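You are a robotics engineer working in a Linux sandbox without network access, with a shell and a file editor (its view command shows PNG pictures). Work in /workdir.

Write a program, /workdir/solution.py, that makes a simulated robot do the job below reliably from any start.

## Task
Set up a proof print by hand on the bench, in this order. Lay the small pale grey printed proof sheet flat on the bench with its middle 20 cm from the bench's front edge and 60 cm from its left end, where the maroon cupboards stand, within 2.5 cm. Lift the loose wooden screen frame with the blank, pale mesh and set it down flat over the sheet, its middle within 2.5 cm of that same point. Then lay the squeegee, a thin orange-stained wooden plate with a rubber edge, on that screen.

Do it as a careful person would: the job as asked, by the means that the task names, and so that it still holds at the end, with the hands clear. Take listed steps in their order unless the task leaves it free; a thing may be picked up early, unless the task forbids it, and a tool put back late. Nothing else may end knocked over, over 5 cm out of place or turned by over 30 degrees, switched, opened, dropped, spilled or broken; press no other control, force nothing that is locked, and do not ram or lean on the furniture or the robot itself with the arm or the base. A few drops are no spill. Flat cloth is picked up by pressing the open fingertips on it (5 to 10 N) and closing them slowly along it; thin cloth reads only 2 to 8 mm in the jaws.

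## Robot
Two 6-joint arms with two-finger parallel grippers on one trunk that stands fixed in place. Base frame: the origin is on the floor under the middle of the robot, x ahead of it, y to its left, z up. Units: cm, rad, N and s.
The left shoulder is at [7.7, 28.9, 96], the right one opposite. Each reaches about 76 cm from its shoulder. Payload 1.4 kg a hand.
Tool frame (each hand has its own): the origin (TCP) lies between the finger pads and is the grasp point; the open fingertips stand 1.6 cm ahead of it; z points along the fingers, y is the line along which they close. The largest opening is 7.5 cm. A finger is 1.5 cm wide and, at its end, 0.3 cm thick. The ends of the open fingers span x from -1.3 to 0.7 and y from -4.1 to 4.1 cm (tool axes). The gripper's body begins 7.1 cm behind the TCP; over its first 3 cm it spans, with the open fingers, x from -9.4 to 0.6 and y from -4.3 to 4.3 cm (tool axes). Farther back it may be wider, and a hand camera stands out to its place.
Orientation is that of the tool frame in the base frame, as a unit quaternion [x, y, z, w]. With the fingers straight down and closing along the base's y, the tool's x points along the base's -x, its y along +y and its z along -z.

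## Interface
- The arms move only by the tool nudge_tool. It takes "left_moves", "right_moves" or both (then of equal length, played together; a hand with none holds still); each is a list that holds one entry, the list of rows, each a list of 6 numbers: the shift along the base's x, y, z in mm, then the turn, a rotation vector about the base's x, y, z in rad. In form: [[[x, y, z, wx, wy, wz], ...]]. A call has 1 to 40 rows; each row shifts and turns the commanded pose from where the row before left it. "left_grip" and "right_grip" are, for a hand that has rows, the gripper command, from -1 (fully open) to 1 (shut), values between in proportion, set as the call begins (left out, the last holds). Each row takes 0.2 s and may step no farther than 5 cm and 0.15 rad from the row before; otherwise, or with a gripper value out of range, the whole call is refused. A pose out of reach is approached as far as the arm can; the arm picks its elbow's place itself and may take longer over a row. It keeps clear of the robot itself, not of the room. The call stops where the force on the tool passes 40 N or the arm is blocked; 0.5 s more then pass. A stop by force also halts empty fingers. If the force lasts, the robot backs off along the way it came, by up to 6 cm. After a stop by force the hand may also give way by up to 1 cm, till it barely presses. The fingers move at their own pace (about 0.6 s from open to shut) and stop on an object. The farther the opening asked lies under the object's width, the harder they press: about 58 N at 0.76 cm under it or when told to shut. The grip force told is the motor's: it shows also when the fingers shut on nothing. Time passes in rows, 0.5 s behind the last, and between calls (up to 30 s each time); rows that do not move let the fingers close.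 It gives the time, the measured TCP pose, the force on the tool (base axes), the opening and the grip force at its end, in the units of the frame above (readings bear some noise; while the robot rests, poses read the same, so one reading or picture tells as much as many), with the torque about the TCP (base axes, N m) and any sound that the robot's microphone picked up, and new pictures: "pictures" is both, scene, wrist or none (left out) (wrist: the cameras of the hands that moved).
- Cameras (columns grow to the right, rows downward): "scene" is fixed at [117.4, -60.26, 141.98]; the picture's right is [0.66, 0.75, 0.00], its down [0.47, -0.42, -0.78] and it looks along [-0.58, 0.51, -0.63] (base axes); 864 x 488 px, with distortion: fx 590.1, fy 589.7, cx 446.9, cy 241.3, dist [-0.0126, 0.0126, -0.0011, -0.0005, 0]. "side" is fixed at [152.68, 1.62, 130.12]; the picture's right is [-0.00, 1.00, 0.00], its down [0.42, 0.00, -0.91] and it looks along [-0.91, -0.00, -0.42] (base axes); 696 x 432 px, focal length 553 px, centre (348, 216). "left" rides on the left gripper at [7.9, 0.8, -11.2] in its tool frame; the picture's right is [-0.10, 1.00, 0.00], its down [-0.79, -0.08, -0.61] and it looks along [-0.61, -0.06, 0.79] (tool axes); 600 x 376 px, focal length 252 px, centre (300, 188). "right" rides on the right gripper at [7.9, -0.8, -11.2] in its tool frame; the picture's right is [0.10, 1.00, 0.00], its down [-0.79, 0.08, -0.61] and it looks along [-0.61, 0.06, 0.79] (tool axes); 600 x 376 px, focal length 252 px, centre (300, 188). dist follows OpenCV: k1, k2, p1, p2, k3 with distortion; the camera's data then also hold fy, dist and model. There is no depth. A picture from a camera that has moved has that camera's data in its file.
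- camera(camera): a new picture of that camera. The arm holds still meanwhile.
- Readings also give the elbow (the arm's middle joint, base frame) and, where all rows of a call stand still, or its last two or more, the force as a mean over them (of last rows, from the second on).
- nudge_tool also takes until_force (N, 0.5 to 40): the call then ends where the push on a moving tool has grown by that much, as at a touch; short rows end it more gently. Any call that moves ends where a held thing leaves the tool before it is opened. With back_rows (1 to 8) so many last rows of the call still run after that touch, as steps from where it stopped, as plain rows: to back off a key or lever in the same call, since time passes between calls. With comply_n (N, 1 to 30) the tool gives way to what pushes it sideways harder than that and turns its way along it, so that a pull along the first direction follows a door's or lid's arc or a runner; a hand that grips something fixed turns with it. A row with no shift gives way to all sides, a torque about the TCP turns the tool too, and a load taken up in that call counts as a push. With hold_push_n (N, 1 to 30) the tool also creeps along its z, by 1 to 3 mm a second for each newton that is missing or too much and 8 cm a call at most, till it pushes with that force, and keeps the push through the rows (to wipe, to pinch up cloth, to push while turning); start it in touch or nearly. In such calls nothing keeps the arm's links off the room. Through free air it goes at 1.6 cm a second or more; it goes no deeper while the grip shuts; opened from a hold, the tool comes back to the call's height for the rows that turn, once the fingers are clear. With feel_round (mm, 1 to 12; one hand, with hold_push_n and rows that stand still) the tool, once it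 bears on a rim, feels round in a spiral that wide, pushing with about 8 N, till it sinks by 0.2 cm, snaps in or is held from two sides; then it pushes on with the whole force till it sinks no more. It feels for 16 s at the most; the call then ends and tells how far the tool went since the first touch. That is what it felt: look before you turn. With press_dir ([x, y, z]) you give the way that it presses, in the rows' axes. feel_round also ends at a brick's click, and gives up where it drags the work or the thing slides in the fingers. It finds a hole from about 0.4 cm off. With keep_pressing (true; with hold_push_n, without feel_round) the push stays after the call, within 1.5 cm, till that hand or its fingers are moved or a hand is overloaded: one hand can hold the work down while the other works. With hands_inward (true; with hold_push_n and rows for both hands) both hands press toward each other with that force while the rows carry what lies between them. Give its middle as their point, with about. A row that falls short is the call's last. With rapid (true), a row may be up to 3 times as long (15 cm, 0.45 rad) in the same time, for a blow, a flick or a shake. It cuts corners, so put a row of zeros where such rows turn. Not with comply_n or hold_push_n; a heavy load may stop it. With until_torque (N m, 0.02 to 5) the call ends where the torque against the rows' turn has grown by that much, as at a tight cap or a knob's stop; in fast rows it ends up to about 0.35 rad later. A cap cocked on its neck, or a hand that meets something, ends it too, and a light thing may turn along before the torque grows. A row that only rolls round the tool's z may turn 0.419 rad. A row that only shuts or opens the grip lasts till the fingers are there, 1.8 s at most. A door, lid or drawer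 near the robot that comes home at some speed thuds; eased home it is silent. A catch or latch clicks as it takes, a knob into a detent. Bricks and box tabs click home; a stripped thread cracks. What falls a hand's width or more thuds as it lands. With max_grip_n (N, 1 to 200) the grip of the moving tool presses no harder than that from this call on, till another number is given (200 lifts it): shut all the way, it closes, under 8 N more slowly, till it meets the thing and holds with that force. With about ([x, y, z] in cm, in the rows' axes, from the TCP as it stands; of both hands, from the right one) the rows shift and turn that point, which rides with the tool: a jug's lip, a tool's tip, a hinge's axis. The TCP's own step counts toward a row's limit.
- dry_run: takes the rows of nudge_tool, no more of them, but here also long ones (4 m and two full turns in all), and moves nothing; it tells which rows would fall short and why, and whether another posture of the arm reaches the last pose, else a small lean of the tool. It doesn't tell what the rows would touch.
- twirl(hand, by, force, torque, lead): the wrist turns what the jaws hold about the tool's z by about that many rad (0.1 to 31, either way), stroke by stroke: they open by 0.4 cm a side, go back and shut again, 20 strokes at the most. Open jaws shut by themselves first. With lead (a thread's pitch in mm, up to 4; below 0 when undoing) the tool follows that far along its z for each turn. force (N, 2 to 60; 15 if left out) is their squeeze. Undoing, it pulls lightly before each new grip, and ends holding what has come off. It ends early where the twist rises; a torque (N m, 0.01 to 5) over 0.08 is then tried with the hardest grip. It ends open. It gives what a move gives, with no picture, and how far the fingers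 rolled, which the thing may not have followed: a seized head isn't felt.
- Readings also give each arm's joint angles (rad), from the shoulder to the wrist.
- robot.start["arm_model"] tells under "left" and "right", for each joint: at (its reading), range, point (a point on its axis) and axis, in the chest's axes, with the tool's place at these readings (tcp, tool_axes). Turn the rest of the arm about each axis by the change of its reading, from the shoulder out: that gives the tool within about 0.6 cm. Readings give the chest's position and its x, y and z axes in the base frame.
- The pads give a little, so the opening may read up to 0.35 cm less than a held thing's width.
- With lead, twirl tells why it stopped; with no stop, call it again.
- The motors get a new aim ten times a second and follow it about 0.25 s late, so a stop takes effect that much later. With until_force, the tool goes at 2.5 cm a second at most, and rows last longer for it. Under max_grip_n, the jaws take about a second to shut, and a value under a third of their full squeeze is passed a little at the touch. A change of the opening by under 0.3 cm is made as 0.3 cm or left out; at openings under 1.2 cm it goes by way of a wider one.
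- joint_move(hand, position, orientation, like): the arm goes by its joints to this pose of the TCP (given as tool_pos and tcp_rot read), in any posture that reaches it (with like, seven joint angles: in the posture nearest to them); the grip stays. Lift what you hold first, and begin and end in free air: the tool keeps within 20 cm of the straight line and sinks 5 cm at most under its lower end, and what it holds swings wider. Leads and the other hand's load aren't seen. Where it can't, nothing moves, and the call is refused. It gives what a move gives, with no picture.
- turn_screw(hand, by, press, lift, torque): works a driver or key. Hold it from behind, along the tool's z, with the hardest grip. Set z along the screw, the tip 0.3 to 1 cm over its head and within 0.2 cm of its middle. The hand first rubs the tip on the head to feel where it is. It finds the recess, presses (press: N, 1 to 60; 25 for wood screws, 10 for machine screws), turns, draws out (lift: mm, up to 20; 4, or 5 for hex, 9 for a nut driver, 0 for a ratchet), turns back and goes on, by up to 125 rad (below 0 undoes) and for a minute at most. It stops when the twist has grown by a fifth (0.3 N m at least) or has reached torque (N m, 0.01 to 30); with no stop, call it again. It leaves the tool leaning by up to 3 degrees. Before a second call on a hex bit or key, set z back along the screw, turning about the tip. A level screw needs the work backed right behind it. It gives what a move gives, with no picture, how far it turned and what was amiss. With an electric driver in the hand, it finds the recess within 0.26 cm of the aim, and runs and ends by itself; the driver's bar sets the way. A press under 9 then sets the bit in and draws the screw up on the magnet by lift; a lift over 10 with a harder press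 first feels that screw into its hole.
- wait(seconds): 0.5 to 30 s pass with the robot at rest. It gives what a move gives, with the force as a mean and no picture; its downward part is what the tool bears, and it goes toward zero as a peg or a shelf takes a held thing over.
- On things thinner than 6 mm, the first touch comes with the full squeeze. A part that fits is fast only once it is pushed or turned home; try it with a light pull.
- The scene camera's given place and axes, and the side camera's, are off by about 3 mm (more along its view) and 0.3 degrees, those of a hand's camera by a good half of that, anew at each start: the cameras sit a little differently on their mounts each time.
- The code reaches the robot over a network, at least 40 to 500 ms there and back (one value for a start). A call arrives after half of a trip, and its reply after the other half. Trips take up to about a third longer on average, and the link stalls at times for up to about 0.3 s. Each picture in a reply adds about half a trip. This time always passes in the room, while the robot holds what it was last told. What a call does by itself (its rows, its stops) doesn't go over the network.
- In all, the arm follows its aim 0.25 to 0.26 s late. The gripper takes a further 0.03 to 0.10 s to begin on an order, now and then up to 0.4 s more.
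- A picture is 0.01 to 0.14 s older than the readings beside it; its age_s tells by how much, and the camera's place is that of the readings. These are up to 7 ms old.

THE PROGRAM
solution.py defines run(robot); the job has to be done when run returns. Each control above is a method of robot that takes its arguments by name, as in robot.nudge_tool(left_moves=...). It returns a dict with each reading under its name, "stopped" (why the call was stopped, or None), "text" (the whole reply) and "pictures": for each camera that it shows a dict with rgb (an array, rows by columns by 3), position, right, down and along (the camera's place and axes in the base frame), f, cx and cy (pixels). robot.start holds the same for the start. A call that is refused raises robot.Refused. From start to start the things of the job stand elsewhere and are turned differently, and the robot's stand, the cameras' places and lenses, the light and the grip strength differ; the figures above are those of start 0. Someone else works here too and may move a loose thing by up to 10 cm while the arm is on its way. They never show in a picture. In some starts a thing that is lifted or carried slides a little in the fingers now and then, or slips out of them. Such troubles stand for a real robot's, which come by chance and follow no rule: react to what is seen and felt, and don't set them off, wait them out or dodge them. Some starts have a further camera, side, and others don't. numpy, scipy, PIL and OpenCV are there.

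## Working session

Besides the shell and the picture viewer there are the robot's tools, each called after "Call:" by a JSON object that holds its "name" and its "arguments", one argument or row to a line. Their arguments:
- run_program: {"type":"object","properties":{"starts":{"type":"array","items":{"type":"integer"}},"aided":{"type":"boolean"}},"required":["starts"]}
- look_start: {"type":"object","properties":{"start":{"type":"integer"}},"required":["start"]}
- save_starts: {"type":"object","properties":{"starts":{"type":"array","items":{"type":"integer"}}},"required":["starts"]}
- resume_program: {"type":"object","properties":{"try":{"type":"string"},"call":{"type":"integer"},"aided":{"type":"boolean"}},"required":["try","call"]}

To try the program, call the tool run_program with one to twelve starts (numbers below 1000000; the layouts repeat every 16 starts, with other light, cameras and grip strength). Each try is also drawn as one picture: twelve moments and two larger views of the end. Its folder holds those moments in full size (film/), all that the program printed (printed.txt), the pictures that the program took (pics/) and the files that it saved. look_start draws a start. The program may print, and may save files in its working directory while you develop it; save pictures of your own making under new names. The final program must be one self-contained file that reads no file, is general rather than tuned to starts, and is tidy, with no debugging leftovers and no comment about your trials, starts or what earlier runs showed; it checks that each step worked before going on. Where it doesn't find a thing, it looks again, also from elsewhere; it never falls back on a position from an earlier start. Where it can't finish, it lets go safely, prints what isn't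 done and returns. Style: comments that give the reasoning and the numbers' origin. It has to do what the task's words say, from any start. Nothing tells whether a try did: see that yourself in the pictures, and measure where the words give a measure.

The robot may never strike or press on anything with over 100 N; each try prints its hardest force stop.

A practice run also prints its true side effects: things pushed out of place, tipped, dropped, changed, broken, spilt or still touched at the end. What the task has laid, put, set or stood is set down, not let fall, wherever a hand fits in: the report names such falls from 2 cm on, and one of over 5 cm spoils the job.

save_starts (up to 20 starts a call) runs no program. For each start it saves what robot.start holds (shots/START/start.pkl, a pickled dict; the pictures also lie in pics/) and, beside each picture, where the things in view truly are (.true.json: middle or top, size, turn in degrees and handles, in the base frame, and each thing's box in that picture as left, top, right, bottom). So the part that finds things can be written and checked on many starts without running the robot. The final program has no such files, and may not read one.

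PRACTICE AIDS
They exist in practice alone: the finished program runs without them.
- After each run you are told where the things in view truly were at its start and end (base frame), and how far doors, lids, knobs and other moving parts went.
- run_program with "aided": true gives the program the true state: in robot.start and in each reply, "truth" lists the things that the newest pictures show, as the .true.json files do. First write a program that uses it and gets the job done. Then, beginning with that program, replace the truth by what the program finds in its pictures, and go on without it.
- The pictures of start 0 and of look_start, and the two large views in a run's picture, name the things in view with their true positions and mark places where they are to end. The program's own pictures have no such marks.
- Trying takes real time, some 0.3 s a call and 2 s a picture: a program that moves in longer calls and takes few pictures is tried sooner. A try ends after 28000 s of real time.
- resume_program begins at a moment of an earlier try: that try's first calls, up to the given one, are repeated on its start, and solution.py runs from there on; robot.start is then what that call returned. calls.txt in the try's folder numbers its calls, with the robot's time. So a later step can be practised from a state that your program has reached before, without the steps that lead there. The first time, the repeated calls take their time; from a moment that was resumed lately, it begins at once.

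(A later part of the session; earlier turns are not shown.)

```bash
cd /workdir/dev && cat build.sh && wc -l p_*.py && cat p_arm.py
```

```text
#!/bin/sh
cd /workdir/dev; cat p_arm.py p_see.py p_eyes.py p_job.py "$@" > ../solution.py; python3 -c "exec(open('/workdir/solution.py').read().replace('log.txt','/tmp/log.txt'))"
  164 p_arm.py
   44 p_debug.py
   16 p_drop.py
   91 p_eyes.py
   88 p_eyes_v1.py
  380 p_job.py
  341 p_job_v1.py
  316 p_see.py
  238 p_see_old.py
   29 p_truth.py
 1707 total
from contextlib import suppress
from itertools import product

import cv2
import numpy as np
from scipy.spatial import ConvexHull
from scipy.spatial.transform import Rotation

BENCH_Z = 75.0
UP = np.array([0.0, 0.0, 1.0])


class Stuck(Exception):
    """The job cannot go on."""


class Retry(Exception):
    """This attempt at a step has failed; the step begins again with a new look."""


def spin(vector):
    return cv2.Rodrigues(np.asarray(vector, float))[0]


def spin_of(matrix):
    return Rotation.from_matrix(matrix).as_rotvec()


def heading(yaw):
    return np.array([np.cos(yaw), np.sin(yaw), 0.0])


def wrap(angle, period=2 * np.pi):
    return (angle + period / 2) % period - period / 2


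def hand_axes(yaw, pitch, roll=0.0):
    down = np.diag([-1.0, 1.0, -1.0])
    return spin(UP * yaw) @ spin([0, -np.radians(pitch), 0]) @ down @ spin(UP * np.radians(roll))


class Arm:
    def __init__(self, link, side):
        self.link, self.side = link, side
        start = link.robot.start
        model = start["arm_model"][side]
        chest, origin = np.array(start["chest axes"]).T, np.array(start["chest position"])
        self.joints = [i for i, (low, high) in enumerate(model["range"]) if high > low]
        self.home = np.array(model["at"])[self.joints]
        self.limits = np.array(model["range"])[self.joints]
        self.points = np.array(model["point"])[self.joints] @ chest.T + origin
        self.axes = np.array(model["axis"])[self.joints] @ chest.T
        self.tcp = chest @ model["tcp"] + origin
        self.tool = spin(spin_of(chest @ np.array(model["tool_axes"]).T))
        self.fix = np.zeros(6)
        self.mark()

    def forward(self, angles):
        turn, shift, points, axes = np.eye(3), np.zeros(3), [], []
        for point, axis, angle in zip(self.points, self.axes, angles - self.home):
            points.append(turn @ point + shift)
            axes.append(turn @ axis)
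            step = spin(axis * angle)
            shift, turn = shift + turn @ (point - step @ point), turn @ step
        return turn @ self.tcp + shift, turn @ self.tool, np.array(points), np.array(axes)

    def solve(self, place, axes):
        angles = self.home.copy()
        for _ in range(40):
            tcp, tool, points, joint_axes = self.forward(angles)
            miss = np.r_[place - tcp, 20 * cv2.Rodrigues(axes @ tool.T)[0].ravel()]
            if np.linalg.norm(miss) < 0.05:
                return angles
            jacobian = np.vstack([np.cross(joint_axes, tcp - points).T, 20 * joint_axes.T])
            step = jacobian.T @ np.linalg.solve(jacobian @ jacobian.T + np.eye(6), miss)
            angles = np.clip(angles + step * min(1, 0.4 / np.abs(step).max()), *self.limits.T)
        return None

    def reaches(self, place, axes, elbow=0.85):
        angles = self.solve(place, axes)
        if angles is None or angles[2] < elbow:
            return False
        return min((angles - self.limits[:, 0]).min(), (self.limits[:, 1] - angles).min()) > 0.1

    def parts(self, hand_only):
        tcp, axes = self.read_pose
        inner = self.width / 2
        parts = [np.vstack([box((1.6, 0.7, 0.1), (-0.2, side * (inner + 0.1), 1.8)),
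                            box((5.0, 3.2, 0.1), (-1.5, side * (inner + 1.4), -6.5))]) for side in (-1, 1)]
        parts.append(box((11.5, 9.0, 3.5), (-3.9, 0, -8.3)))
        if hand_only:
            return [part @ axes.T + tcp for part in parts]
        parts += [box((9, 9, 9), (-4.3, 0, -12)), box((9, 5, 5), (6, 0, -11.2))]
        joints = self.forward(np.array(self.read("joint angles"))[self.joints])[2]
        links = [np.vstack([box(8, a), box(8, b)]) for a, b in zip(joints, joints[1:])]
        return [part @ axes.T + tcp for part in parts] + links

    def read(self, name):
        return self.link.readings[f"{self.side}_{name}"]

    @property
    def read_pose(self):
        return np.array(self.read("tool_pos")), Rotation.from_quat(self.read("tcp_rot")).as_matrix()

    @property
    def pose(self):
        place, axes = self.read_pose
        return place + self.fix[:3], spin(self.fix[3:]) @ axes

    @property
    def width(self):
        return self.read("gripper_width")

    def nudge(self, shift=(0, 0, 0), turn=(0, 0, 0), step=2.5, rest=0, width=None, **options):
        shift, turn = np.asarray(shift, float), np.asarray(turn, float)
        count = max(1, np.linalg.norm(shift) / step, np.linalg.norm(turn) / min(0.1, 0.05 * step))
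        count = min(int(np.ceil(count)), 40 - rest)
        options[f"{self.side}_moves"] = [[(np.r_[10 * shift, turn] / count).tolist()] * count + [[0.0] * 6] * rest]
        if width is not None:
            options[f"{self.side}_grip"] = float(np.clip(1 - width / 3.75, -1, 1))
        reply = self.link.readings = self.link.robot.nudge_tool(**options)
        self.aim = self.aim[0] + shift, spin(turn) @ self.aim[1]
        if reply["stopped"]:
            self.mark()
            raise Retry(f"the {self.side} arm was stopped: {reply['stopped']}")

    def move(self, place, axes, within=0.3, tries=3, **options):
        for attempt in range(tries):
            now, now_axes = self.pose
            shift, turn = place - now, spin_of(axes @ now_axes.T)
            if attempt and max(np.linalg.norm(shift), 20 * np.linalg.norm(turn)) < within:
                break
            self.nudge(shift, turn, **options)
        return place - self.pose[0]

    def mark(self):
        self.aim = self.read_pose

    def relax(self, further=(0, 0, 0), **options):
        place, axes = self.read_pose
        self.nudge(place - self.aim[0] + further, spin_of(axes @ self.aim[1].T), **options)

    def touch_down(self, force, rows=6):
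        self.nudge(rest=rows, hold_push_n=force, press_dir=[0, 0, -1])

    def rise(self, height):
        place, axes = self.pose
        if place[2] < height - 1:
            self.move(np.r_[place[:2], height], axes, within=1.5)

    def stand(self, place, pitch):
        self.rise(BENCH_Z + 12)
        place, axes = np.array(place, float), hand_axes(0, pitch)
        now, now_axes = self.pose
        if max(np.linalg.norm(place - now), 20 * np.linalg.norm(spin_of(axes @ now_axes.T))) > 3:
            self.move(place, axes, within=3, tries=2, step=4, width=7.5)

    def park(self):
        self.stand((27, 40 if self.side == "left" else -36, 100), 8)


class Link:
    def __init__(self, robot):
        self.robot, self.readings = robot, robot.start
```

```bash
cd /workdir/dev && cat p_see.py
```

```text
SHEET = np.array([14.0, 8.8, 0.1])
FRAME = np.array([36.0, 26.0, 3.2])
BAR = 3.0
MESH = 0.25
SQUEEGEE = np.array([8.9, 9.2, 1.7])
BLOCK = np.array([11.0, 12.5, 4.0])
SIZES = {"frame": FRAME, "sheet": SHEET, "block": BLOCK, "squeegee": SQUEEGEE}


def box(size, middle=(0, 0, 0)):
    return np.array(list(product((-0.5, 0.5), repeat=3))) * size + middle


def placed(pose, points):
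    return points @ spin(pose[3:]).T + pose[:3]


def within(pose, points):
    return (points - pose[:3]) @ spin(pose[3:])


def tilt(pose):
    return np.arccos(np.clip(spin(pose[3:])[2, 2], -1, 1))


def lies_over(point, pose, size, margin=0.0):
    return (np.abs(within(pose, point[:3])[:2]) < size[:2] / 2 - margin).all()


def outline(pose, size):
    return placed(pose, box(size))[:, :2]


def gap(first, second):
    normals = np.vstack([ConvexHull(points).equations[:, :2] for points in (first, second)])
    a, b = first @ normals.T, second @ normals.T
    return np.maximum(a.min(0) - b.max(0), b.min(0) - a.max(0)).max()


class Shape:
    def __init__(self, parts, tone, spacing, fill=()):
        self.tone, samples = tone, []
        hulls = [ConvexHull(corners) for corners in parts]
        self.planes = [hull.equations for hull in hulls]
        for hull in hulls:
            for face, others in enumerate(hull.neighbors):
                for other in others[others > face]:
                    first, second = hull.equations[[face, other], :3]
                    a, b = hull.points[np.intersect1d(hull.simplices[face], hull.simplices[other])]
                    count = int(np.linalg.norm(b - a) / spacing) if first @ second < 0.9999 else 0
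                    for point in a + np.outer((np.arange(count) + 0.5) / count, b - a):
                        if not any(self.holds(point + side * (first - second)) for side in (-0.05, 0.05)):
                            samples.append((point, (b - a) / np.linalg.norm(b - a), first, second))
        self.samples = np.array(samples)
        self.planes += [ConvexHull(corners).equations for corners in fill]

    def holds(self, point):
        return any((planes @ np.r_[point, 1] < 0).all() for planes in self.planes)

    def edges(self, eye, creases):
        point, along, first, second = self.samples.transpose(1, 0, 2)
        ray = point - eye
        faces = ((ray * first).sum(1) < 0).astype(int) + ((ray * second).sum(1) < 0)
        out = np.cross(ray, along)
        out *= (np.sign((out * (first + second)).sum(1)) / np.linalg.norm(out, axis=1))[:, None]
        if creases:
            sharp = (faces == 2) & (np.abs((first * second).sum(1)) < 0.1) & (np.abs(along[:, 2]) < 0.1)
            keep = ((faces == 1) | sharp) & ~self.blocks(eye, point, 0.99)
        else:
            keep = (faces == 1) & ~self.blocks(eye, point + 0.3 * out, 2.0)
        return point[keep], along[keep], out[keep]

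    def blocks(self, eye, points, farthest):
        hit = np.zeros(len(points), bool)
        for planes in self.planes:
            rate = (points - eye) @ planes[:, :3].T + 1e-9
            when = -(planes[:, :3] @ eye + planes[:, 3]) / rate
            enter, leave = np.where(rate < 0, when, 0).max(1), np.where(rate > 0, when, farthest).min(1)
            hit |= (enter < leave) & (enter < farthest)
        return hit


class Outline:
    def __init__(self, corners, tone, spacing):
        self.tone, samples = tone, []
        for a, b in zip(np.array(corners, float), np.array(corners[1:], float)):
            count, along = int(np.linalg.norm(b - a) / spacing), (b - a) / np.linalg.norm(b - a)
            samples += [(a + (b - a) * (i + 0.5) / count, along, np.cross(along, UP)) for i in range(count)]
        self.samples = np.array(samples)

    def edges(self, eye, creases):
        return self.samples.transpose(1, 0, 2)

    def blocks(self, eye, points, farthest):
        return np.zeros(len(points), bool)


class BenchCorner(Outline):
    def edges(self, eye, creases):
        point, along, out = super().edges(eye, creases)
        keep = np.where(out[:, 1] > 0.5, eye[1] < 0, eye[0] < 0)
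        return point[keep], along[keep], out[keep]


def squeegee_corners():
    section = [(-4.45, 4.3, 0.6), (-4.2, 4.6, 0.6), (-4.2, 4.3, 0.85), (2.0, 4.6, 0.6), (2.0, 4.3, 0.85),
               (3.7, 4.6, 0.35), (3.7, 4.3, 0.6), (4.45, 4.5, 0.25)]
    return np.array([(x, y * side, z * face) for x, y, z in section for side in (-1, 1) for face in (-1, 1)])


def frame_bars():
    length, width, height = FRAME - (0, 0, MESH)
    long_bars = [box((length, BAR, height), (0, side * (width - BAR) / 2, MESH / 2)) for side in (-1, 1)]
    short_bars = [box((BAR, width, height), (side * (length - BAR) / 2, 0, MESH / 2)) for side in (-1, 1)]
    return long_bars + short_bars


SHAPES = {
    "frame": Shape(frame_bars(), "wood", 1.2, fill=[box((*FRAME[:2], 0.05), (0, 0, MESH - FRAME[2] / 2))]),
    "sheet": Outline(np.array([(1, 1, 0), (-1, 1, 0), (-1, -1, 0), (1, -1, 0), (1, 1, 0)]) * SHEET / 2, "pale", 0.6),
    "block": Shape([box(BLOCK)], "brown", 0.8),
    "squeegee": Shape([squeegee_corners()], "orange", 0.5),
    "bench": BenchCorner([(45, 0, 0), (0, 0, 0), (0, -120, 0)], "grey", 1.5),
}


def ramp(image, low, high):
    return np.clip((image - low) / (high - low), 0, 1)


def bench_grid(pitch, height, xs, ys):
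    x, y = np.meshgrid(np.arange(*xs, pitch), np.arange(*ys, pitch), indexing="ij")
    return np.stack([x, y, np.full_like(x, height)], axis=-1)


class View:
    def __init__(self, picture, arms, own, fix):
        self.picture, self.own = picture, own
        self.axes = np.array([picture[key] for key in ("right", "down", "along")], float)
        self.place = np.array(picture["position"], float)
        self.pivot = np.array(own.read("tool_pos")) if own else self.place
        self.fix = np.zeros(6)
        self.free = self.clear_of(arms)
        self.fix = fix.copy()
        colour = cv2.GaussianBlur(np.asarray(picture["rgb"], np.float32), (0, 0), 0.8) + 10
        red, green, blue = np.log(colour / self.bench_colour(colour)).astype(np.float32).transpose(2, 0, 1)
        self.colour = np.dstack([green, 2 * (red - green), 2 * (blue - green)])
        self.tones = {
            "bright": ramp(green, 0.2, 0.55),
            "pale": ramp(blue, 0.15, 0.7) * ramp(red - blue, 0.3, 0.1),
            "wood": np.maximum(ramp(green, 0.1, 0.6), ramp(red - blue, 0.1, 0.5)),
            "orange": ramp(red + green - 2 * blue, 0.6, 1.2),
            "warm": ramp(red - green, 0.06, 0.18) * ramp(green, 0.6, 0.4),
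            "brown": np.maximum(ramp(red - green, 0.03, 0.2), ramp(green, -0.2, -1.0)),
            "grey": ramp(red - green, 0.5, 0.1) * ramp(green, -0.6, -0.2),
        }

    def eye(self):
        return self.pivot + spin(self.fix[3:]) @ (self.place - self.pivot) + self.fix[:3]

    def pixels(self, points):
        seen = ((points - self.pivot - self.fix[:3]) @ spin(self.fix[3:]) + self.pivot - self.place) @ self.axes.T
        depth = np.maximum(seen[..., 2], 1e-3)
        x, y = np.clip(seen[..., 0] / depth, -3, 3), np.clip(seen[..., 1] / depth, -3, 3)
        picture = self.picture
        if picture.get("dist") is not None:
            k1, k2, p1, p2, k3 = picture["dist"]
            square = np.minimum(x * x + y * y, 2.5)
            radial = 1 + square * (k1 + square * (k2 + square * k3))
            x, y = (x * radial + 2 * p1 * x * y + p2 * (square + 2 * x * x),
                    y * radial + 2 * p2 * x * y + p1 * (square + 2 * y * y))
        return np.stack([picture["f"] * x + picture["cx"] - 0.5,
                         picture.get("fy", picture["f"]) * y + picture["cy"] - 0.5], axis=-1)

    @staticmethod
    def sample(image, pixels):
        pixels = pixels.astype(np.float32)
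        return cv2.remap(image, pixels[..., 0], pixels[..., 1], cv2.INTER_LINEAR)

    def clear_of(self, arms):
        free = np.ones(self.picture["rgb"].shape[:2], np.float32)
        for arm in arms:
            for part in arm.parts(hand_only=arm is self.own):
                part = part[(part - self.place) @ self.axes[2] > 1]
                if len(part) > 2:
                    cv2.fillConvexPoly(free, cv2.convexHull(self.pixels(part).astype(np.int32)), 0)
        return cv2.erode(free, np.ones((5, 5)), borderType=cv2.BORDER_CONSTANT, borderValue=0)

    def bench_colour(self, colour):
        pixels = self.pixels(bench_grid(1.0, BENCH_Z, (45, 85), (-45, 70)))
        colours = self.sample(colour, pixels)[self.sample(self.free, pixels) > 0.99]
        if len(colours) < 50:
            colours = colour.reshape(-1, 3)
        tint = np.log(colours[:, 0] / colours[:, 2])
        return np.median(colours[tint <= np.quantile(tint, 0.4)], axis=0)

    def search(self, tone, height, regions, yaws, xs, ys):
        pad = 32
        grid = bench_grid(CELL, height, *((low - pad * CELL, high + pad * CELL) for low, high in (xs, ys)))
        pixels = self.pixels(grid)
        free = self.sample(self.free, pixels)
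        layers = np.dstack([self.sample(self.tones[tone], pixels) * free, free])
        cells = bench_grid(CELL, 0, *[(-pad * CELL, (pad + 0.5) * CELL)] * 2)
        best = -np.inf, None
        for yaw in yaws:
            x, y, _ = (cells @ spin(UP * yaw)).transpose(2, 0, 1)
            contrasts = []
            for masks in regions(x, y):
                inner, outer = (cv2.filter2D(layers, -1, mask / mask.sum())[pad:-pad, pad:-pad] for mask in masks)
                contrasts.append(inner[..., 0] / (inner[..., 1] + 0.1) - (outer[..., 0] + 0.1) / (outer[..., 1] + 0.1))
            score = np.mean(contrasts, axis=0)
            row, column = np.unravel_index(score.argmax(), score.shape)
            if score[row, column] > best[0]:
                best = score[row, column], np.r_[grid[pad + row, pad + column], 0, 0, yaw]
        return best


CELL = 0.75
FINE = 6


def match_edges(view, name, poses, reach):
    shape, pose, eye, fine = SHAPES[name], poses[name], view.eye(), reach <= FINE
    local, along, out = shape.edges(within(pose, eye), creases=fine)
    points, along, out = placed(pose, local), along @ spin(pose[3:]).T, out @ spin(pose[3:]).T
    keep = np.ones(len(points), bool)
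    for other, at in poses.items():
        if other != name:
            keep &= ~SHAPES[other].blocks(within(at, eye), within(at, points + 0.2 * out), 0.999)
    pixels = view.pixels(points)
    if keep.any():
        keep &= view.sample(view.free, pixels[None])[0] > 0.99
    if not keep.any():
        return None
    local, points, pixels = local[keep], points[keep], pixels[keep]
    tangent = view.pixels(points + 0.1 * along[keep]) - pixels
    tangent /= np.linalg.norm(tangent, axis=1)[:, None] + 1e-9
    normal = tangent[:, ::-1] * (1, -1)
    normal *= np.sign(((view.pixels(points + 0.1 * out[keep]) - pixels) * normal).sum(1))[:, None]
    offsets = np.arange(-reach - 3, reach + 4)
    line = pixels[:, None] + offsets[:, None] * normal[:, None]
    image = view.colour if fine else view.tones[shape.tone]
    profile = sum(view.sample(image, line + side * tangent[:, None]) for side in (-1.5, 0, 1.5)) / 3
    free = view.sample(view.free, line)
    drop = (profile[:, :-4] + profile[:, 1:-3] - profile[:, 3:-1] - profile[:, 4:]) / 2
    if fine:
        drop = np.linalg.norm(drop, axis=2)
    middle = drop[:, 1:-1]
    peak = (middle >= drop[:, :-2]) & (middle >= drop[:, 2:]) & (np.minimum(free[:, 1:-5], free[:, 5:-1]) > 0.99)
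    best = (peak * np.clip(middle, 0, 0.4 if fine else 1) / (1 + (offsets[3:-3] / (reach + 1)) ** 2)).argmax(1)
    rows = np.arange(len(best))
    before, top, after = (drop[rows, best + k] for k in range(3))
    found = peak[rows, best] & (top > 0.15)
    offset = best - reach + np.clip(0.5 * (before - after) / np.minimum(before - 2 * top + after, -1e-6), -0.5, 0.5)
    return local[found], (pixels + offset[:, None] * normal)[found], normal[found], offset[found], len(points)


def fit(views, poses, loose, reaches=(36, 24, 14, 8, 6, 4, 3)):
    values = {key: (poses[key] if isinstance(key, str) else key.fix) for key in loose}
    keys = list(loose)
    prior = np.concatenate([values[key] if isinstance(key, str) else np.zeros(6) for key in keys])
    weight = 1 / np.concatenate([loose[key] for key in keys]) ** 2
    for reach in reaches:
        matches = []
        for view, name in product(views, poses):
            span = reach if view.own or reach <= FINE else FINE + 1 + reach // 6
            match = match_edges(view, name, poses, span)
            if match:
                matches.append((view, name, span, *match))
        terms = []
        for view, name, span, local, pixels, normals, _, _ in matches:
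            def misses():
                return ((view.pixels(placed(poses[name], local)) - pixels) * normals).sum(1)
            miss = misses()
            jacobian = np.zeros((len(miss), len(prior)))
            for key in {view, name} & set(keys):
                for i in range(6):
                    values[key][i] += 1e-4
                    jacobian[:, 6 * keys.index(key) + i] = (misses() - miss) / 1e-4
                    values[key][i] -= 1e-4
            terms.append((miss, jacobian, np.full(len(miss), max(1.0, span / 4))))
        if not terms:
            break
        miss, jacobian, scale = (np.concatenate(parts) for parts in zip(*terms))
        drift, step = np.concatenate([values[key] for key in keys]) - prior, np.zeros(len(prior))
        for _ in range(6):
            trusted = jacobian.T / (1 + ((miss + jacobian @ step) / scale) ** 2) / (1.5 * scale) ** 2
            step = np.linalg.solve(trusted @ jacobian + np.diag(weight), -trusted @ miss - weight * drift)
        for key, change in zip(keys, step.reshape(-1, 6)):
            values[key] += change
    support = {name: np.zeros((len(views), 2)) for name in poses}
    for view, name, *_, offsets, count in matches:
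        support[name][views.index(view)] = (np.abs(offsets) < 1.5).sum(), count
    return support


FIXED_CAMERA = np.array([0.4, 0.4, 0.4, 0.006, 0.006, 0.006])
HAND_CAMERA = np.array([0.5, 0.5, 0.5, 0.06, 0.06, 0.06])
LYING = np.array([1.5, 1.5, 1e-3, 1e-4, 1e-4, 0.1])
FREE = np.array([1.5, 1.5, 1.5, 0.1, 0.1, 0.1])


def rectangle(size):
    def regions(x, y):
        beyond = np.maximum(np.abs(x) - size[0] / 2, np.abs(y) - size[1] / 2)
        return [(beyond < 0, (beyond > 0.4) & (beyond < 2.4))]
    return regions


def corner(x, y):
    front, end = (y < 0) & (y > -23), (x > 0) & (x < 23)
    return [(front & (x > 0) & (x < 4), front & (x < 0) & (x > -2)), (end & (y < 0) & (y > -4), end & (y > 0) & (y < 2))]
```

```bash
cd /workdir/dev && cat p_eyes.py
```

```text
STANCES = [(BLOCK[2], 0, 0), (0, 0, 0), (3.6, 0.1, 0), (2.3, 0.5, 0), (2.3, -0.5, 0), (2.3, 0, -0.5), (2.3, 0, 0.5)]


def guesses(view, name, poses, near):
    if name == "bench":
        score, pose = view.search("grey", BENCH_Z, corner, np.radians(np.arange(-8, 9, 2)), (25, 60), (45, 105))
        if view.own and score > 0.45:
            yield pose
        return
    xs, ys = ((middle - 18, middle + 18) for middle in poses[name][:2]) if near else ((30, 80), (-50, 80))
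    tone = {"frame": "bright", "sheet": "pale", "block": "warm", "squeegee": "orange"}[name]
    size = SIZES[name]
    yaws = np.radians(np.arange(-40, 45, 10) if name in ("block", "squeegee") else np.arange(-90, 90, 10))
    for raised, *lean in STANCES if name == "squeegee" else [(0, 0, 0)]:
        score, pose = view.search(tone, BENCH_Z + raised + 0.85 * size[2], rectangle(size), yaws, xs, ys)
        if name == "squeegee" and not any(lean) and "block" in poses:
            if lies_over(pose, poses["block"], BLOCK) != (raised > 0):
                continue
        if score > 0.25:
            yield np.r_[pose[:2], BENCH_Z + raised + size[2] / 2, spin_of(spin([*lean, 0]) @ spin(pose[3:]))]


class Reading:
    def __init__(self, views, starts, fixes, known, held):
        self.starts, self.poses = starts, {name: pose.copy() for name, pose in starts.items()}
        for view, fix in zip(views, fixes):
            view.fix = fix.copy()
        loose = {view: HAND_CAMERA if view.own else FIXED_CAMERA for view in views}
        loose.update({name: FREE if name == held or tilt(pose) > 0.02 else LYING for name, pose in starts.items()})
        self.support = fit(views, self.poses, {key: spread for key, spread in loose.items() if key not in known})
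        self.fixes = [view.fix.copy() for view in views]
        self.merit = sum((counts @ (1, -0.55)).sum() for counts in self.support.values())
        self.merit -= 6 * sum(tilt(pose) > 0.02 for pose in starts.values())

    def share(self, name):
        met, count = self.support[name].sum(0) if name in self.support else (0, 0)
        return met / max(count, 30)

    def settles(self, name):
        return self.share(name) > (0.88 if name == "squeegee" else 0.8)

    def trusts(self, index):
        met, count = sum((counts[index] for counts in self.support.values()), np.zeros(2))
        return met > 0.65 * max(count, 60)


class Eyes:
    def __init__(self, link, arms):
        self.link, self.arms = link, arms
        self.pose, self.seen = {}, set()
        self.fixes = {camera: np.zeros(6) for camera in ("scene", "left", "right")}

    def take(self, camera, own):
        picture = self.link.robot.camera(camera=camera)["pictures"][camera]
        return View(picture, self.arms, own, self.fixes[camera])

    def look(self, *arms, held=None):
        views = [self.take("scene", None)] + [self.take(arm.side, arm) for arm in arms]
        surveying = "bench" not in self.pose
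        known = [] if surveying else [views[0], "bench"]
        given = [view.fix.copy() for view in views]
        if "frame" in self.pose and held != "frame":
            self.pose["frame"] = np.r_[self.pose["frame"][:2], BENCH_Z + FRAME[2] / 2, 0, 0, self.pose["frame"][5]]
        best = Reading(views, self.pose, given, known, held)
        for name in [*SIZES, "block", "bench"] if surveying else SIZES:
            for index, view in enumerate(views):
                if best.settles(name) or name == held or name == "sheet" and self.covered():
                    break
                fixes = [best.fixes[i] if best.trusts(i) else fix for i, fix in enumerate(given)]
                view.fix = fixes[index]
                for guess in guesses(view, name, best.starts, near=name in self.seen):
                    trial = Reading(views, {**best.starts, name: guess}, fixes, known, held)
                    if trial.merit > best.merit + 2:
                        best = trial
                    if best.settles(name):
                        break
        self.seen = {name for name in best.poses if best.share(name) > 0.62}
        self.pose.update({name: best.poses[name] for name in self.seen})
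        if surveying and best.trusts(0):
            self.fixes["scene"] = best.fixes[0]
        for index, arm in enumerate(arms, 1):
            if best.trusts(index):
                self.fixes[arm.side] = arm.fix = best.fixes[index]
        return best

    def covered(self):
        return {"sheet", "frame"} <= set(self.pose) and gap(self.outline("sheet"), self.outline("frame")) < 0

    def outline(self, name):
        return outline(self.pose[name], SIZES[name])
```

```bash
cd /workdir/dev && cat p_job.py
```

```text
VIEWPOINTS = [
    (((29, 44, 105), 14), ((30, -18, 103), 12)),
    (((28, 53, 101), 6), ((30, -32, 103), 22)),
    (((33, 28, 103), 26), ((30, -8, 103), 4)),
    (((27, 18, 101), 8), ((33, -22, 100), 30)),
]
LEVEL = 0.08
TIP = np.array([0.7, 0.0, 1.6])
WORDS = {"sheet": "the proof sheet", "frame": "the screen frame", "squeegee": "the squeegee",
         "block": "the offcut", "bench": "the bench's front left corner"}
STEPS = ["laying the proof sheet", "setting the screen frame over it", "laying the squeegee on the screen"]


def distance(first, second):
    return np.linalg.norm(first[:2] - second[:2])


def toward(first, second):
    return np.r_[second[:2] - first[:2], 0] / max(distance(first, second), 1e-6)


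class Job:
    def __init__(self, robot):
        self.link = Link(robot)
        self.left, self.right = self.arms = Arm(self.link, "left"), Arm(self.link, "right")
        self.eyes = Eyes(self.link, self.arms)
        self.pose = self.eyes.pose
        self.attempts = {"sheet": 0, "frame": 0, "squeegee": 0}
        self.busy = self.left
        self.holding = False
        self.to_do = STEPS

    def on_bench(self, from_front, from_left, size):
        bench = self.pose["bench"]
        return np.r_[placed(bench, np.array([from_front, -from_left, size[2] / 2])), bench[3:]]

    def goal(self, name):
        return self.on_bench(20, 60, SIZES[name])

    def survey(self, viewpoints):
        for arm, (place, pitch) in zip(self.arms, viewpoints):
            arm.stand(place, pitch)
        self.eyes.look(*self.arms)

    def locate(self, *names):
        for viewpoints in VIEWPOINTS:
            if not self.eyes.seen.issuperset(names):
                self.survey(viewpoints)
        if not self.eyes.seen.issuperset(names):
            raise Stuck("I can't find " + " or ".join(WORDS[name] for name in names if name not in self.eyes.seen))

    def use(self, arm):
        self.busy = arm
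        (self.right if arm is self.left else self.left).park()
        arm.rise(BENCH_Z + 11)

    def confirm(self, arm, name):
        expected = self.pose[name]
        for _ in range(3):
            before = self.pose[name]
            self.eyes.look(arm)
            now = self.pose[name]
            if name in self.eyes.seen and distance(before, now) < 0.6:
                if np.linalg.norm(now[:3] - expected[:3]) < 2.5 and abs(tilt(now) - tilt(expected)) < 0.2:
                    return now
                break
        raise Retry(f"{WORDS[name]} is not where it was")

    def hover(self, name, stroke, width):
        for arm, pitch in product(self.arms, range(10, 41, 5)):
            axes = hand_axes(0, pitch)
            if all(arm.reaches(tip - axes @ TIP, axes) for tip in stroke()):
                break
        else:
            raise Stuck(f"{WORDS[name]} is out of reach")
        self.use(arm)
        for height in (9, 3.5):
            arm.move(stroke()[0] - axes @ TIP + height * UP, axes, within=0.8, width=width)
            self.confirm(arm, name)
        self.attempts[name] += 1
        return arm, axes, *(tip - axes @ TIP for tip in stroke())

    def slide_sheet(self):
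        goal = self.goal("sheet")

        def stroke():
            sheet = self.pose["sheet"]
            back = 3 * heading(wrap(sheet[5], np.pi))
            return sheet[:3] - back, goal[:3] - back + 0.4 * toward(sheet, goal)

        arm, axes, start, end = self.hover("sheet", stroke, width=3.0)
        arm.move(start + UP, axes)
        arm.touch_down(4)
        self.pose["sheet"] = np.r_[goal[:3], self.pose["sheet"][3:]]
        arm.nudge(end - start, step=0.6, hold_push_n=4, press_dir=[0, 0, -1])
        arm.nudge((0.4, 0, 5), step=1)
        arm.move(end + (-4, 0, 11), axes, tries=1)

    @staticmethod
    def hand_on_frame(pose, grip):
        back, side, pitch = grip
        yaw = wrap(pose[5], np.pi)
        place = np.r_[pose[:2], BENCH_Z + 2.6] + spin(UP * yaw) @ [-back, side * (FRAME[1] - BAR) / 2, 0]
        return place, hand_axes(yaw, pitch)

    def find_grip(self, source, target):
        for backs in ((0, 2, 4), (6, 8)):
            for arm, side in ((self.left, 1), (self.right, -1), (self.left, -1), (self.right, 1)):
                for back, pitch in product(backs, (10, 20, 30, 35)):
                    hands = [self.hand_on_frame(pose, (back, side, pitch)) for pose in (source, target)]
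                    if all(arm.reaches(place + rise * UP, axes, 0.9) for place, axes in hands for rise in (0, 6)):
                        return arm, (back, side, pitch)
        return None

    def sheet_path(self):
        sheet = self.pose["sheet"]
        return np.vstack([outline(sheet, SHEET), outline(np.r_[self.goal("sheet")[:3], sheet[3:]], SHEET)])

    def stage_frame(self):
        rests = [self.on_bench(from_front, 60 + aside, FRAME) for aside in (22, 27, 32) for from_front in (20, 16, 12)]
        for rest in rests:
            if gap(outline(rest, FRAME), self.sheet_path()) > 2.5 and distance(rest, self.pose["frame"]) > 2:
                plan = self.find_grip(self.pose["frame"], rest)
                if plan:
                    return self.carry_frame(*plan, rest)
        raise Stuck("the screen frame is out of reach")

    def set_frame(self):
        goal = self.goal("frame")
        plan = self.find_grip(self.pose["frame"], goal)
        if plan is None or plan[1][0] > 4 and distance(self.pose["frame"], goal) > 25:
            return self.stage_frame()
        self.carry_frame(*plan, goal)
        self.attempts["frame"] += 1

    def carry_frame(self, arm, grip, target):
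        self.use(arm)
        place, axes = self.hand_on_frame(self.pose["frame"], grip)
        arm.move(place + 9 * UP - 3 * heading(0), axes, within=0.8, width=7.5)
        source = self.confirm(arm, "frame")
        place, axes = self.hand_on_frame(source, grip)
        arm.move(place + 3.5 * UP, axes, within=0.6)
        if np.linalg.norm(arm.move(place, axes, step=1, tries=2)) > 1.2:
            raise Retry("the fingers met something beside the frame's bar")
        arm.mark()
        self.grip(arm, BAR)
        source = self.confirm(arm, "frame")
        target = np.r_[target[:5], source[5] + wrap(target[5] - source[5], np.pi)]
        load = Load(self.eyes, arm, "frame")
        load.bring(source, 4.0, step=1)
        load.steady(source, 3.0, within=(3.0, 1.0))
        for station in np.linspace(source, target, int(distance(source, target) / 13) + 2)[1:]:
            load.bring(station, 3.0, step=1.5)
        load.steady(target, 1.2, within=(0.4, 0.7))
        arm.move(*load.hand_for(target, 0.0), step=0.5, tries=1)
        arm.relax(-0.7 * UP, step=0.6, rest=2)
        load.watch()
        if placed(self.pose["frame"], box(FRAME))[:, 2].max() > BENCH_Z + FRAME[2] + 1.2:
            arm.touch_down(3)
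        self.release(arm, 7.0)
        place, axes = arm.pose
        arm.move(place + 5 * UP, axes, within=1, step=1)
        arm.move(place + 11 * UP - 3 * heading(0), axes, tries=1)

    def grip(self, arm, thickness, force=200, slack=0.6):
        arm.nudge(rest=6, width=0, max_grip_n=force)
        self.holding = True
        if not thickness - 0.5 < arm.width < thickness + slack:
            raise Retry(f"the jaws closed to {arm.width} cm instead of {thickness} cm")

    def release(self, arm, width):
        arm.nudge(rest=3, width=width)
        self.holding = False

    def floor_along(self, start, end, width=1.6):
        lane = np.vstack([box((1.6, width, 0), point) for point in (start, end)])
        tops = [BENCH_Z + SIZES[name][2] for name in ("block", "frame") if gap(lane[:, :2], self.eyes.outline(name)) < 0]
        return max(tops, default=BENCH_Z if within(self.pose["bench"], lane)[:, 0].max() > 0 else 0)

    def pinch(self):
        pose, yaw = self.pose["squeegee"], self.pose["bench"][5]
        normal = spin(pose[3:])[:, 2]
        for aside in (0, 1.5, -1.5):
            offset = spin(UP * yaw) @ (0.6 - SQUEEGEE[0] / 2, aside, 0)
            point = pose[:3] + offset - UP * (normal @ offset) / normal[2]
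            if point[2] - self.floor_along(point + 0.45 * heading(yaw), point - 8 * heading(yaw)) > 3.3:
                return point
        return None

    def push_target(self):
        pose, frame, block, bench = (self.pose[name] for name in ("squeegee", "frame", "block", "bench"))
        if lies_over(pose, frame, FRAME):
            return frame[:3]
        x, y, z = within(block, pose[:3])
        if z > BLOCK[2] / 2 and lies_over(pose, block, BLOCK):
            return placed(block, np.array([max(x - 2.4, 1.9 - BLOCK[0] / 2), y, z]))
        if x > BLOCK[0] / 2 and abs(y) < 11:
            return placed(block, np.array([x, 13, z]))
        x, y, z = within(bench, pose[:3])
        return placed(bench, np.array([1.9 if x < 7.5 and tilt(pose) < LEVEL else max(x - 7, 5), y, z]))

    def push_squeegee(self):
        pose = self.pose["squeegee"]
        width = 4.0 if tilt(pose) < LEVEL and abs(toward(pose, self.push_target())[0]) > 0.95 else 1.2

        def stroke():
            pose, target = self.pose["squeegee"], self.push_target()
            way = toward(pose, target)
            contact = max(back for back, side in product(np.arange(0, 8, 0.1), (-0.5, 0.5))
                          if lies_over(pose[:3] - back * way + (0, side * width, 0), pose, SQUEEGEE))
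            start, end = pose[:3] - (contact + 1.8) * way, target - (contact + 0.3) * way
            floor = self.floor_along(start, end, width + 1)
            over_edge = self.floor_along(start - 2 * way, start - 2 * way) < floor
            start[2] = end[2] = max(floor + (0.9 if over_edge else 0.5), pose[2] - 1)
            return start, end

        arm, axes, start, end = self.hover("squeegee", stroke, width)
        arm.mark()
        if arm.move(start, axes, step=0.7)[2] < -0.7:
            arm.relax()
            raise Retry("the fingertips did not get down behind the squeegee")
        self.pose["squeegee"] = np.r_[self.push_target()[:2], self.pose["squeegee"][2:]]
        arm.move(end, axes, step=0.3 + distance(start, end) / 30)
        arm.relax(0.5 * UP - 0.7 * toward(start, end), step=0.5)
        arm.nudge(5 * UP, step=1)
        arm.move(np.r_[max(end[0] - 10, 35), end[1], BENCH_Z + 16], axes, tries=1)

    def carry_squeegee(self):
        arm, square = self.left, self.pose["bench"][5]

        def pinch():
            point = self.pinch()
            if point is None:
                raise Retry("there is no room for a finger under the squeegee")
            return point

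        for swing, pitch in product((0, -0.2, -0.4, -0.6, -0.8), (72, 68, 64)):
            axes = hand_axes(square + swing, pitch, -90)
            if all(arm.reaches(pinch() - back * axes[:, 2], axes) for back in (0, 4)):
                break
        else:
            raise Stuck("the squeegee's edge is out of reach")
        self.use(arm)
        arm.move(pinch() - 4.5 * axes[:, 2] + 7 * UP, hand_axes(square + swing, pitch - 15, -60), tries=1, width=4.5)
        arm.move(pinch() - 4.5 * axes[:, 2], axes, within=0.6)
        self.confirm(arm, "squeegee")
        arm.move(pinch() - 3 * axes[:, 2], axes, within=0.4, step=1)
        place = pinch()
        if np.linalg.norm(arm.move(place, axes, step=0.5, tries=2)) > 1:
            raise Retry("the fingers met something before the squeegee's edge")
        self.grip(arm, SQUEEGEE[2], force=10, slack=1.6)
        reach = ((placed(self.pose["squeegee"], box(SQUEEGEE)) - place) @ heading(square + swing)).max()
        self.attempts["squeegee"] += 1
        arm.nudge(4 * UP, step=0.3)
        self.grip(arm, SQUEEGEE[2])
        height = BENCH_Z + 5.5 + reach * np.cos(np.radians(pitch))
        arm.move(np.r_[place[:2], height], axes, tries=2, step=1)
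        frame = self.pose["frame"]
        yaw = wrap(frame[5], np.pi)
        ahead, axes = heading(yaw), hand_axes(yaw, 64, -90)
        place = np.r_[frame[:2] - 2 * heading(yaw + np.pi / 2)[:2], BENCH_Z + reach * np.cos(np.radians(64))]
        arm.move(np.r_[place[:2], height], axes, within=0.8, tries=2, step=1.5)
        self.pose["squeegee"] = np.r_[place[:2] + 3 * ahead[:2], BENCH_Z + MESH + SQUEEGEE[2] / 2, 0, 0, yaw]
        arm.move(place + 2 * UP, axes, step=1)
        arm.move(place, axes, step=0.4, tries=1)
        self.release(arm, 2.8)
        self.release(arm, 4.2)
        arm.nudge(-3.5 * ahead, step=0.3)
        arm.nudge(3 * UP - ahead, step=1)
        arm.move(place - 8 * ahead + 12 * UP, hand_axes(yaw, 30, -30), tries=1)

    def at_goal(self, name, settled):
        limit = 1.8 if settled else min(0.8 + 0.25 * self.attempts[name], 1.8)
        return distance(self.pose[name], self.goal(name)) < limit

    def next_step(self):
        self.locate(*(name for name in WORDS if name not in self.pose), "frame")
        self.to_do = STEPS
        covered = self.eyes.covered()
        if not covered:
            self.locate("frame", "sheet")
        if not self.at_goal("sheet", settled=covered or self.attempts["frame"]):
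            return self.stage_frame if gap(self.sheet_path(), self.eyes.outline("frame")) < 1.5 else self.slide_sheet
        self.to_do = STEPS[1:]
        if not self.at_goal("frame", settled=self.attempts["squeegee"]):
            return self.set_frame
        self.to_do = STEPS[2:]
        self.locate("frame", "squeegee")
        squeegee, frame = self.pose["squeegee"], self.pose["frame"]
        flat, low = tilt(squeegee) < LEVEL, squeegee[2] < BENCH_Z + SQUEEGEE[2]
        corners = placed(squeegee, box(SQUEEGEE))
        if flat and low and all(lies_over(point, frame, FRAME, BAR - 0.6) for point in corners):
            return None
        return self.push_squeegee if self.pinch() is None else self.carry_squeegee

    def let_go(self):
        arm = self.busy
        with suppress(Retry):
            if self.holding and arm.width > 0.8:
                arm.touch_down(3, rows=16)
        with suppress(Retry):
            if self.holding:
                self.release(arm, arm.width + 2.5)
            place, axes = arm.pose
            if place[2] < BENCH_Z + 10:
                arm.move(place - 3.5 * axes[:, 2], axes, tries=1, step=0.7)
        with suppress(Retry):
            arm.rise(BENCH_Z + 12)

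    def work(self):
        checked = False
        for _ in range(24):
            try:
                step = self.next_step()
                if step is None and checked:
                    return
                checked = step is None
                if checked:
                    self.survey(VIEWPOINTS[0])
                    continue
                step()
            except Retry as trouble:
                print(f"Trying again, because {trouble}.")
                checked = False
                self.let_go()
            self.eyes.look(self.busy)
        raise Stuck("too many attempts have failed")


class Load:
    def __init__(self, eyes, arm, name):
        self.eyes, self.arm, self.name = eyes, arm, name
        self.note()

    def note(self):
        pose, (place, axes) = self.eyes.pose[self.name], self.arm.pose
        self.offset, self.turn = axes.T @ (pose[:3] - place), axes.T @ spin(pose[3:])

    def follow(self):
        place, axes = self.arm.pose
        self.eyes.pose[self.name] = np.r_[place + axes @ self.offset, spin_of(axes @ self.turn)]

    def watch(self):
        self.follow()
        if self.arm.width < BAR - 0.6:
            raise Retry("the screen frame slipped out of the fingers")
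        self.eyes.look(self.arm, held=self.name)
        if self.name in self.eyes.seen:
            self.note()

    def hand_for(self, pose, clearance):
        axes = spin(pose[3:]) @ self.turn.T
        return pose[:3] + clearance * UP - axes @ self.offset, axes

    def bring(self, pose, clearance, step, within=0.8):
        try:
            self.arm.move(*self.hand_for(pose, clearance), within=within, step=step)
        finally:
            self.follow()
        self.watch()

    def steady(self, pose, clearance, within):
        for _ in range(3):
            now = self.eyes.pose[self.name]
            heights = placed(now, box(FRAME * (1, 1, 0)))[:, 2] - pose[2]
            if distance(now, pose) < within[0] and np.abs(heights - clearance).max() < within[1]:
                return
            self.bring(pose, clearance, step=1, within=0.3)


def run(robot):
    job = Job(robot)
    try:
        job.work()
    except (Stuck, robot.Refused) as trouble:
        with suppress(robot.Refused):
            job.let_go()
        print(f"Stopped, because {trouble}. Not done: {'; '.join(job.to_do)}.")
```

```bash
cd /workdir && ls && ls runs 2>/dev/null | head -30; cat dev/p_debug.py dev/p_drop.py dev/lg.sh
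```

```text
dev
pics
runs
shots
solution.py
start0
002_start4
003_start4
004_start4
005_start4
006_start4
007_start4
008_start0
008_start12
008_start2
009_start17
009_start19
009_start21
009_start22
009_start23
009_start24
009_start25
009_start26
010_start12
010_start21
010_start22
011_start100
011_start101
011_start102
011_start103
011_start104
011_start105
011_start106
011_start107
012_start10
012_start13


import pickle, time
np.set_printoptions(suppress=True, precision=2, linewidth=220)
_log = open('log.txt', 'w')
_NAMES = {'proof sheet': 'sheet', 'blank spare screen': 'frame', 'stained squeegee': 'squeegee', 'wooden offcut': 'block'}
_state = dict(n=0, truth={})
def _say(*a): print(*a, file=_log, flush=True)
_nudge = Arm.nudge
def _logged(arm, shift=(0, 0, 0), turn=(0, 0, 0), **o):
    try: _nudge(arm, shift, turn, **o)
    finally:
        r = arm.link.readings; p, R = arm.pose
        _say(f"{r['t']:6.1f} {arm.side[0]} d={np.round(shift,1)} a={np.degrees(np.linalg.norm(turn)):.1f} -> p={p} z={R[:,2]} aim-p={(arm.aim[0]-arm.read_pose[0]).round(1)} F={arm.read('wrist_force')} w={arm.width} q3={arm.read('joint angles')[3]}{' push' if 'hold_push_n' in o else ''} {r['stopped'] or ''}")
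Arm.nudge = _logged
_look = Eyes.look
def _logged_look(eyes, *arms, **o):
    robot = eyes.link.robot; shots = []
    class Spy:
        def camera(s, camera):
            r = robot.camera(camera=camera); shots.append((camera, r)); return r
    before = pickle.dumps((eyes.pose, eyes.fixes))
    eyes.link.robot = Spy()
    try: best = _look(eyes, *arms, **o)
    finally: eyes.link.robot = robot
    _state['n'] += 1
    truth = {_NAMES[t['name']]: t for c, r in shots for t in r.get('truth', []) if t['name'] in _NAMES}
    pickle.dump(dict(before=before, pics={c: r['pictures'][c] for c, r in shots}, truth=truth, options=o, readings={k: v for k, v in eyes.link.readings.items() if k not in ('pictures', 'truth')}), open(f"see_{_state['n']:03d}.pkl", 'wb'))
    out = []
    for n, p in eyes.pose.items():
        e = ''
        if n in truth: e = f" e{(p[:3] - truth[n]['centre']).round(1)}" + (f"t{truth[n].get('tilt')}" if truth[n].get('tilt') else '')
        out.append(f"{n[:2]}{'+' if n in eyes.seen else '-'}{best.share(n):.2f} {p[:3].round(1)}{np.degrees(p[3:]).round() if abs(p[3:5]).max()>.004 else round(np.degrees(p[5]))}{e}")
    _say(f"  LOOK {_state['n']}", ' | '.join(out), [int(best.trusts(i)) for i in range(len(shots))], [np.r_[a.fix[:3], np.degrees(a.fix[3:])].round(1).tolist() for a in arms])
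    return best
Eyes.look = _logged_look
_next = Job.next_step
def _logged_next(job):
    step = _next(job)
    text = f"{getattr(step, '__name__', step)}"
    if 'squeegee' in text: text += f" {within(job.pose['block'], job.pose['squeegee'][:3])[0] + 5.5:.1f}"
    _say('STEP', text); print(text, end='; ')
    return step
Job.next_step = _logged_next

_plain = Arm.nudge
_drop = dict(done=False)
def _dropping(arm, shift=(0, 0, 0), turn=(0, 0, 0), **o):
    shift = np.asarray(shift, float)
    if not _drop['done'] and arm.side == 'left' and 1.2 < arm.width < 2.3 and shift[1] < -12:
        _drop['done'] = True
        seed = int(abs(arm.link.robot.start['left_tool_pos'][0]) * 100)
        f = 0.12 + 0.62 * np.random.default_rng(seed).random()
        print(f'[drop at {f:.2f}]', end=' ')
        _plain(arm, shift * f, np.asarray(turn) * f, **o)
        _plain(arm, (-5, 0, 1), step=2.4, width=6.0)
        _plain(arm, rest=3, width=0)
        raise Retry('induced drop')
    return _plain(arm, shift, turn, **o)
Arm.nudge = _dropping
#!/bin/sh
# lg.sh run from-pattern nlines things
awk -v p="$2" '$0~p{f=1} f' /workdir/runs/$1/log.txt | head -$3 | python3 -c "
import sys,re
keep='${4:-sq bl}'.split()
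for l in sys.stdin:
    if 'LOOK' in l:
        m=re.match(r'\s*(LOOK \d+) (.*) (\[[01, ]+\]) (\[\[.*)',l)
        print(' ',m[1],' | '.join(p.strip() for p in m[2].split('|') if p.strip()[:2] in keep),m[3],m[4])
    else: print(re.sub(r' +',' ',re.sub(r' z=\[[^]]*\]| q3=\S+','',l.rstrip())))
"
```

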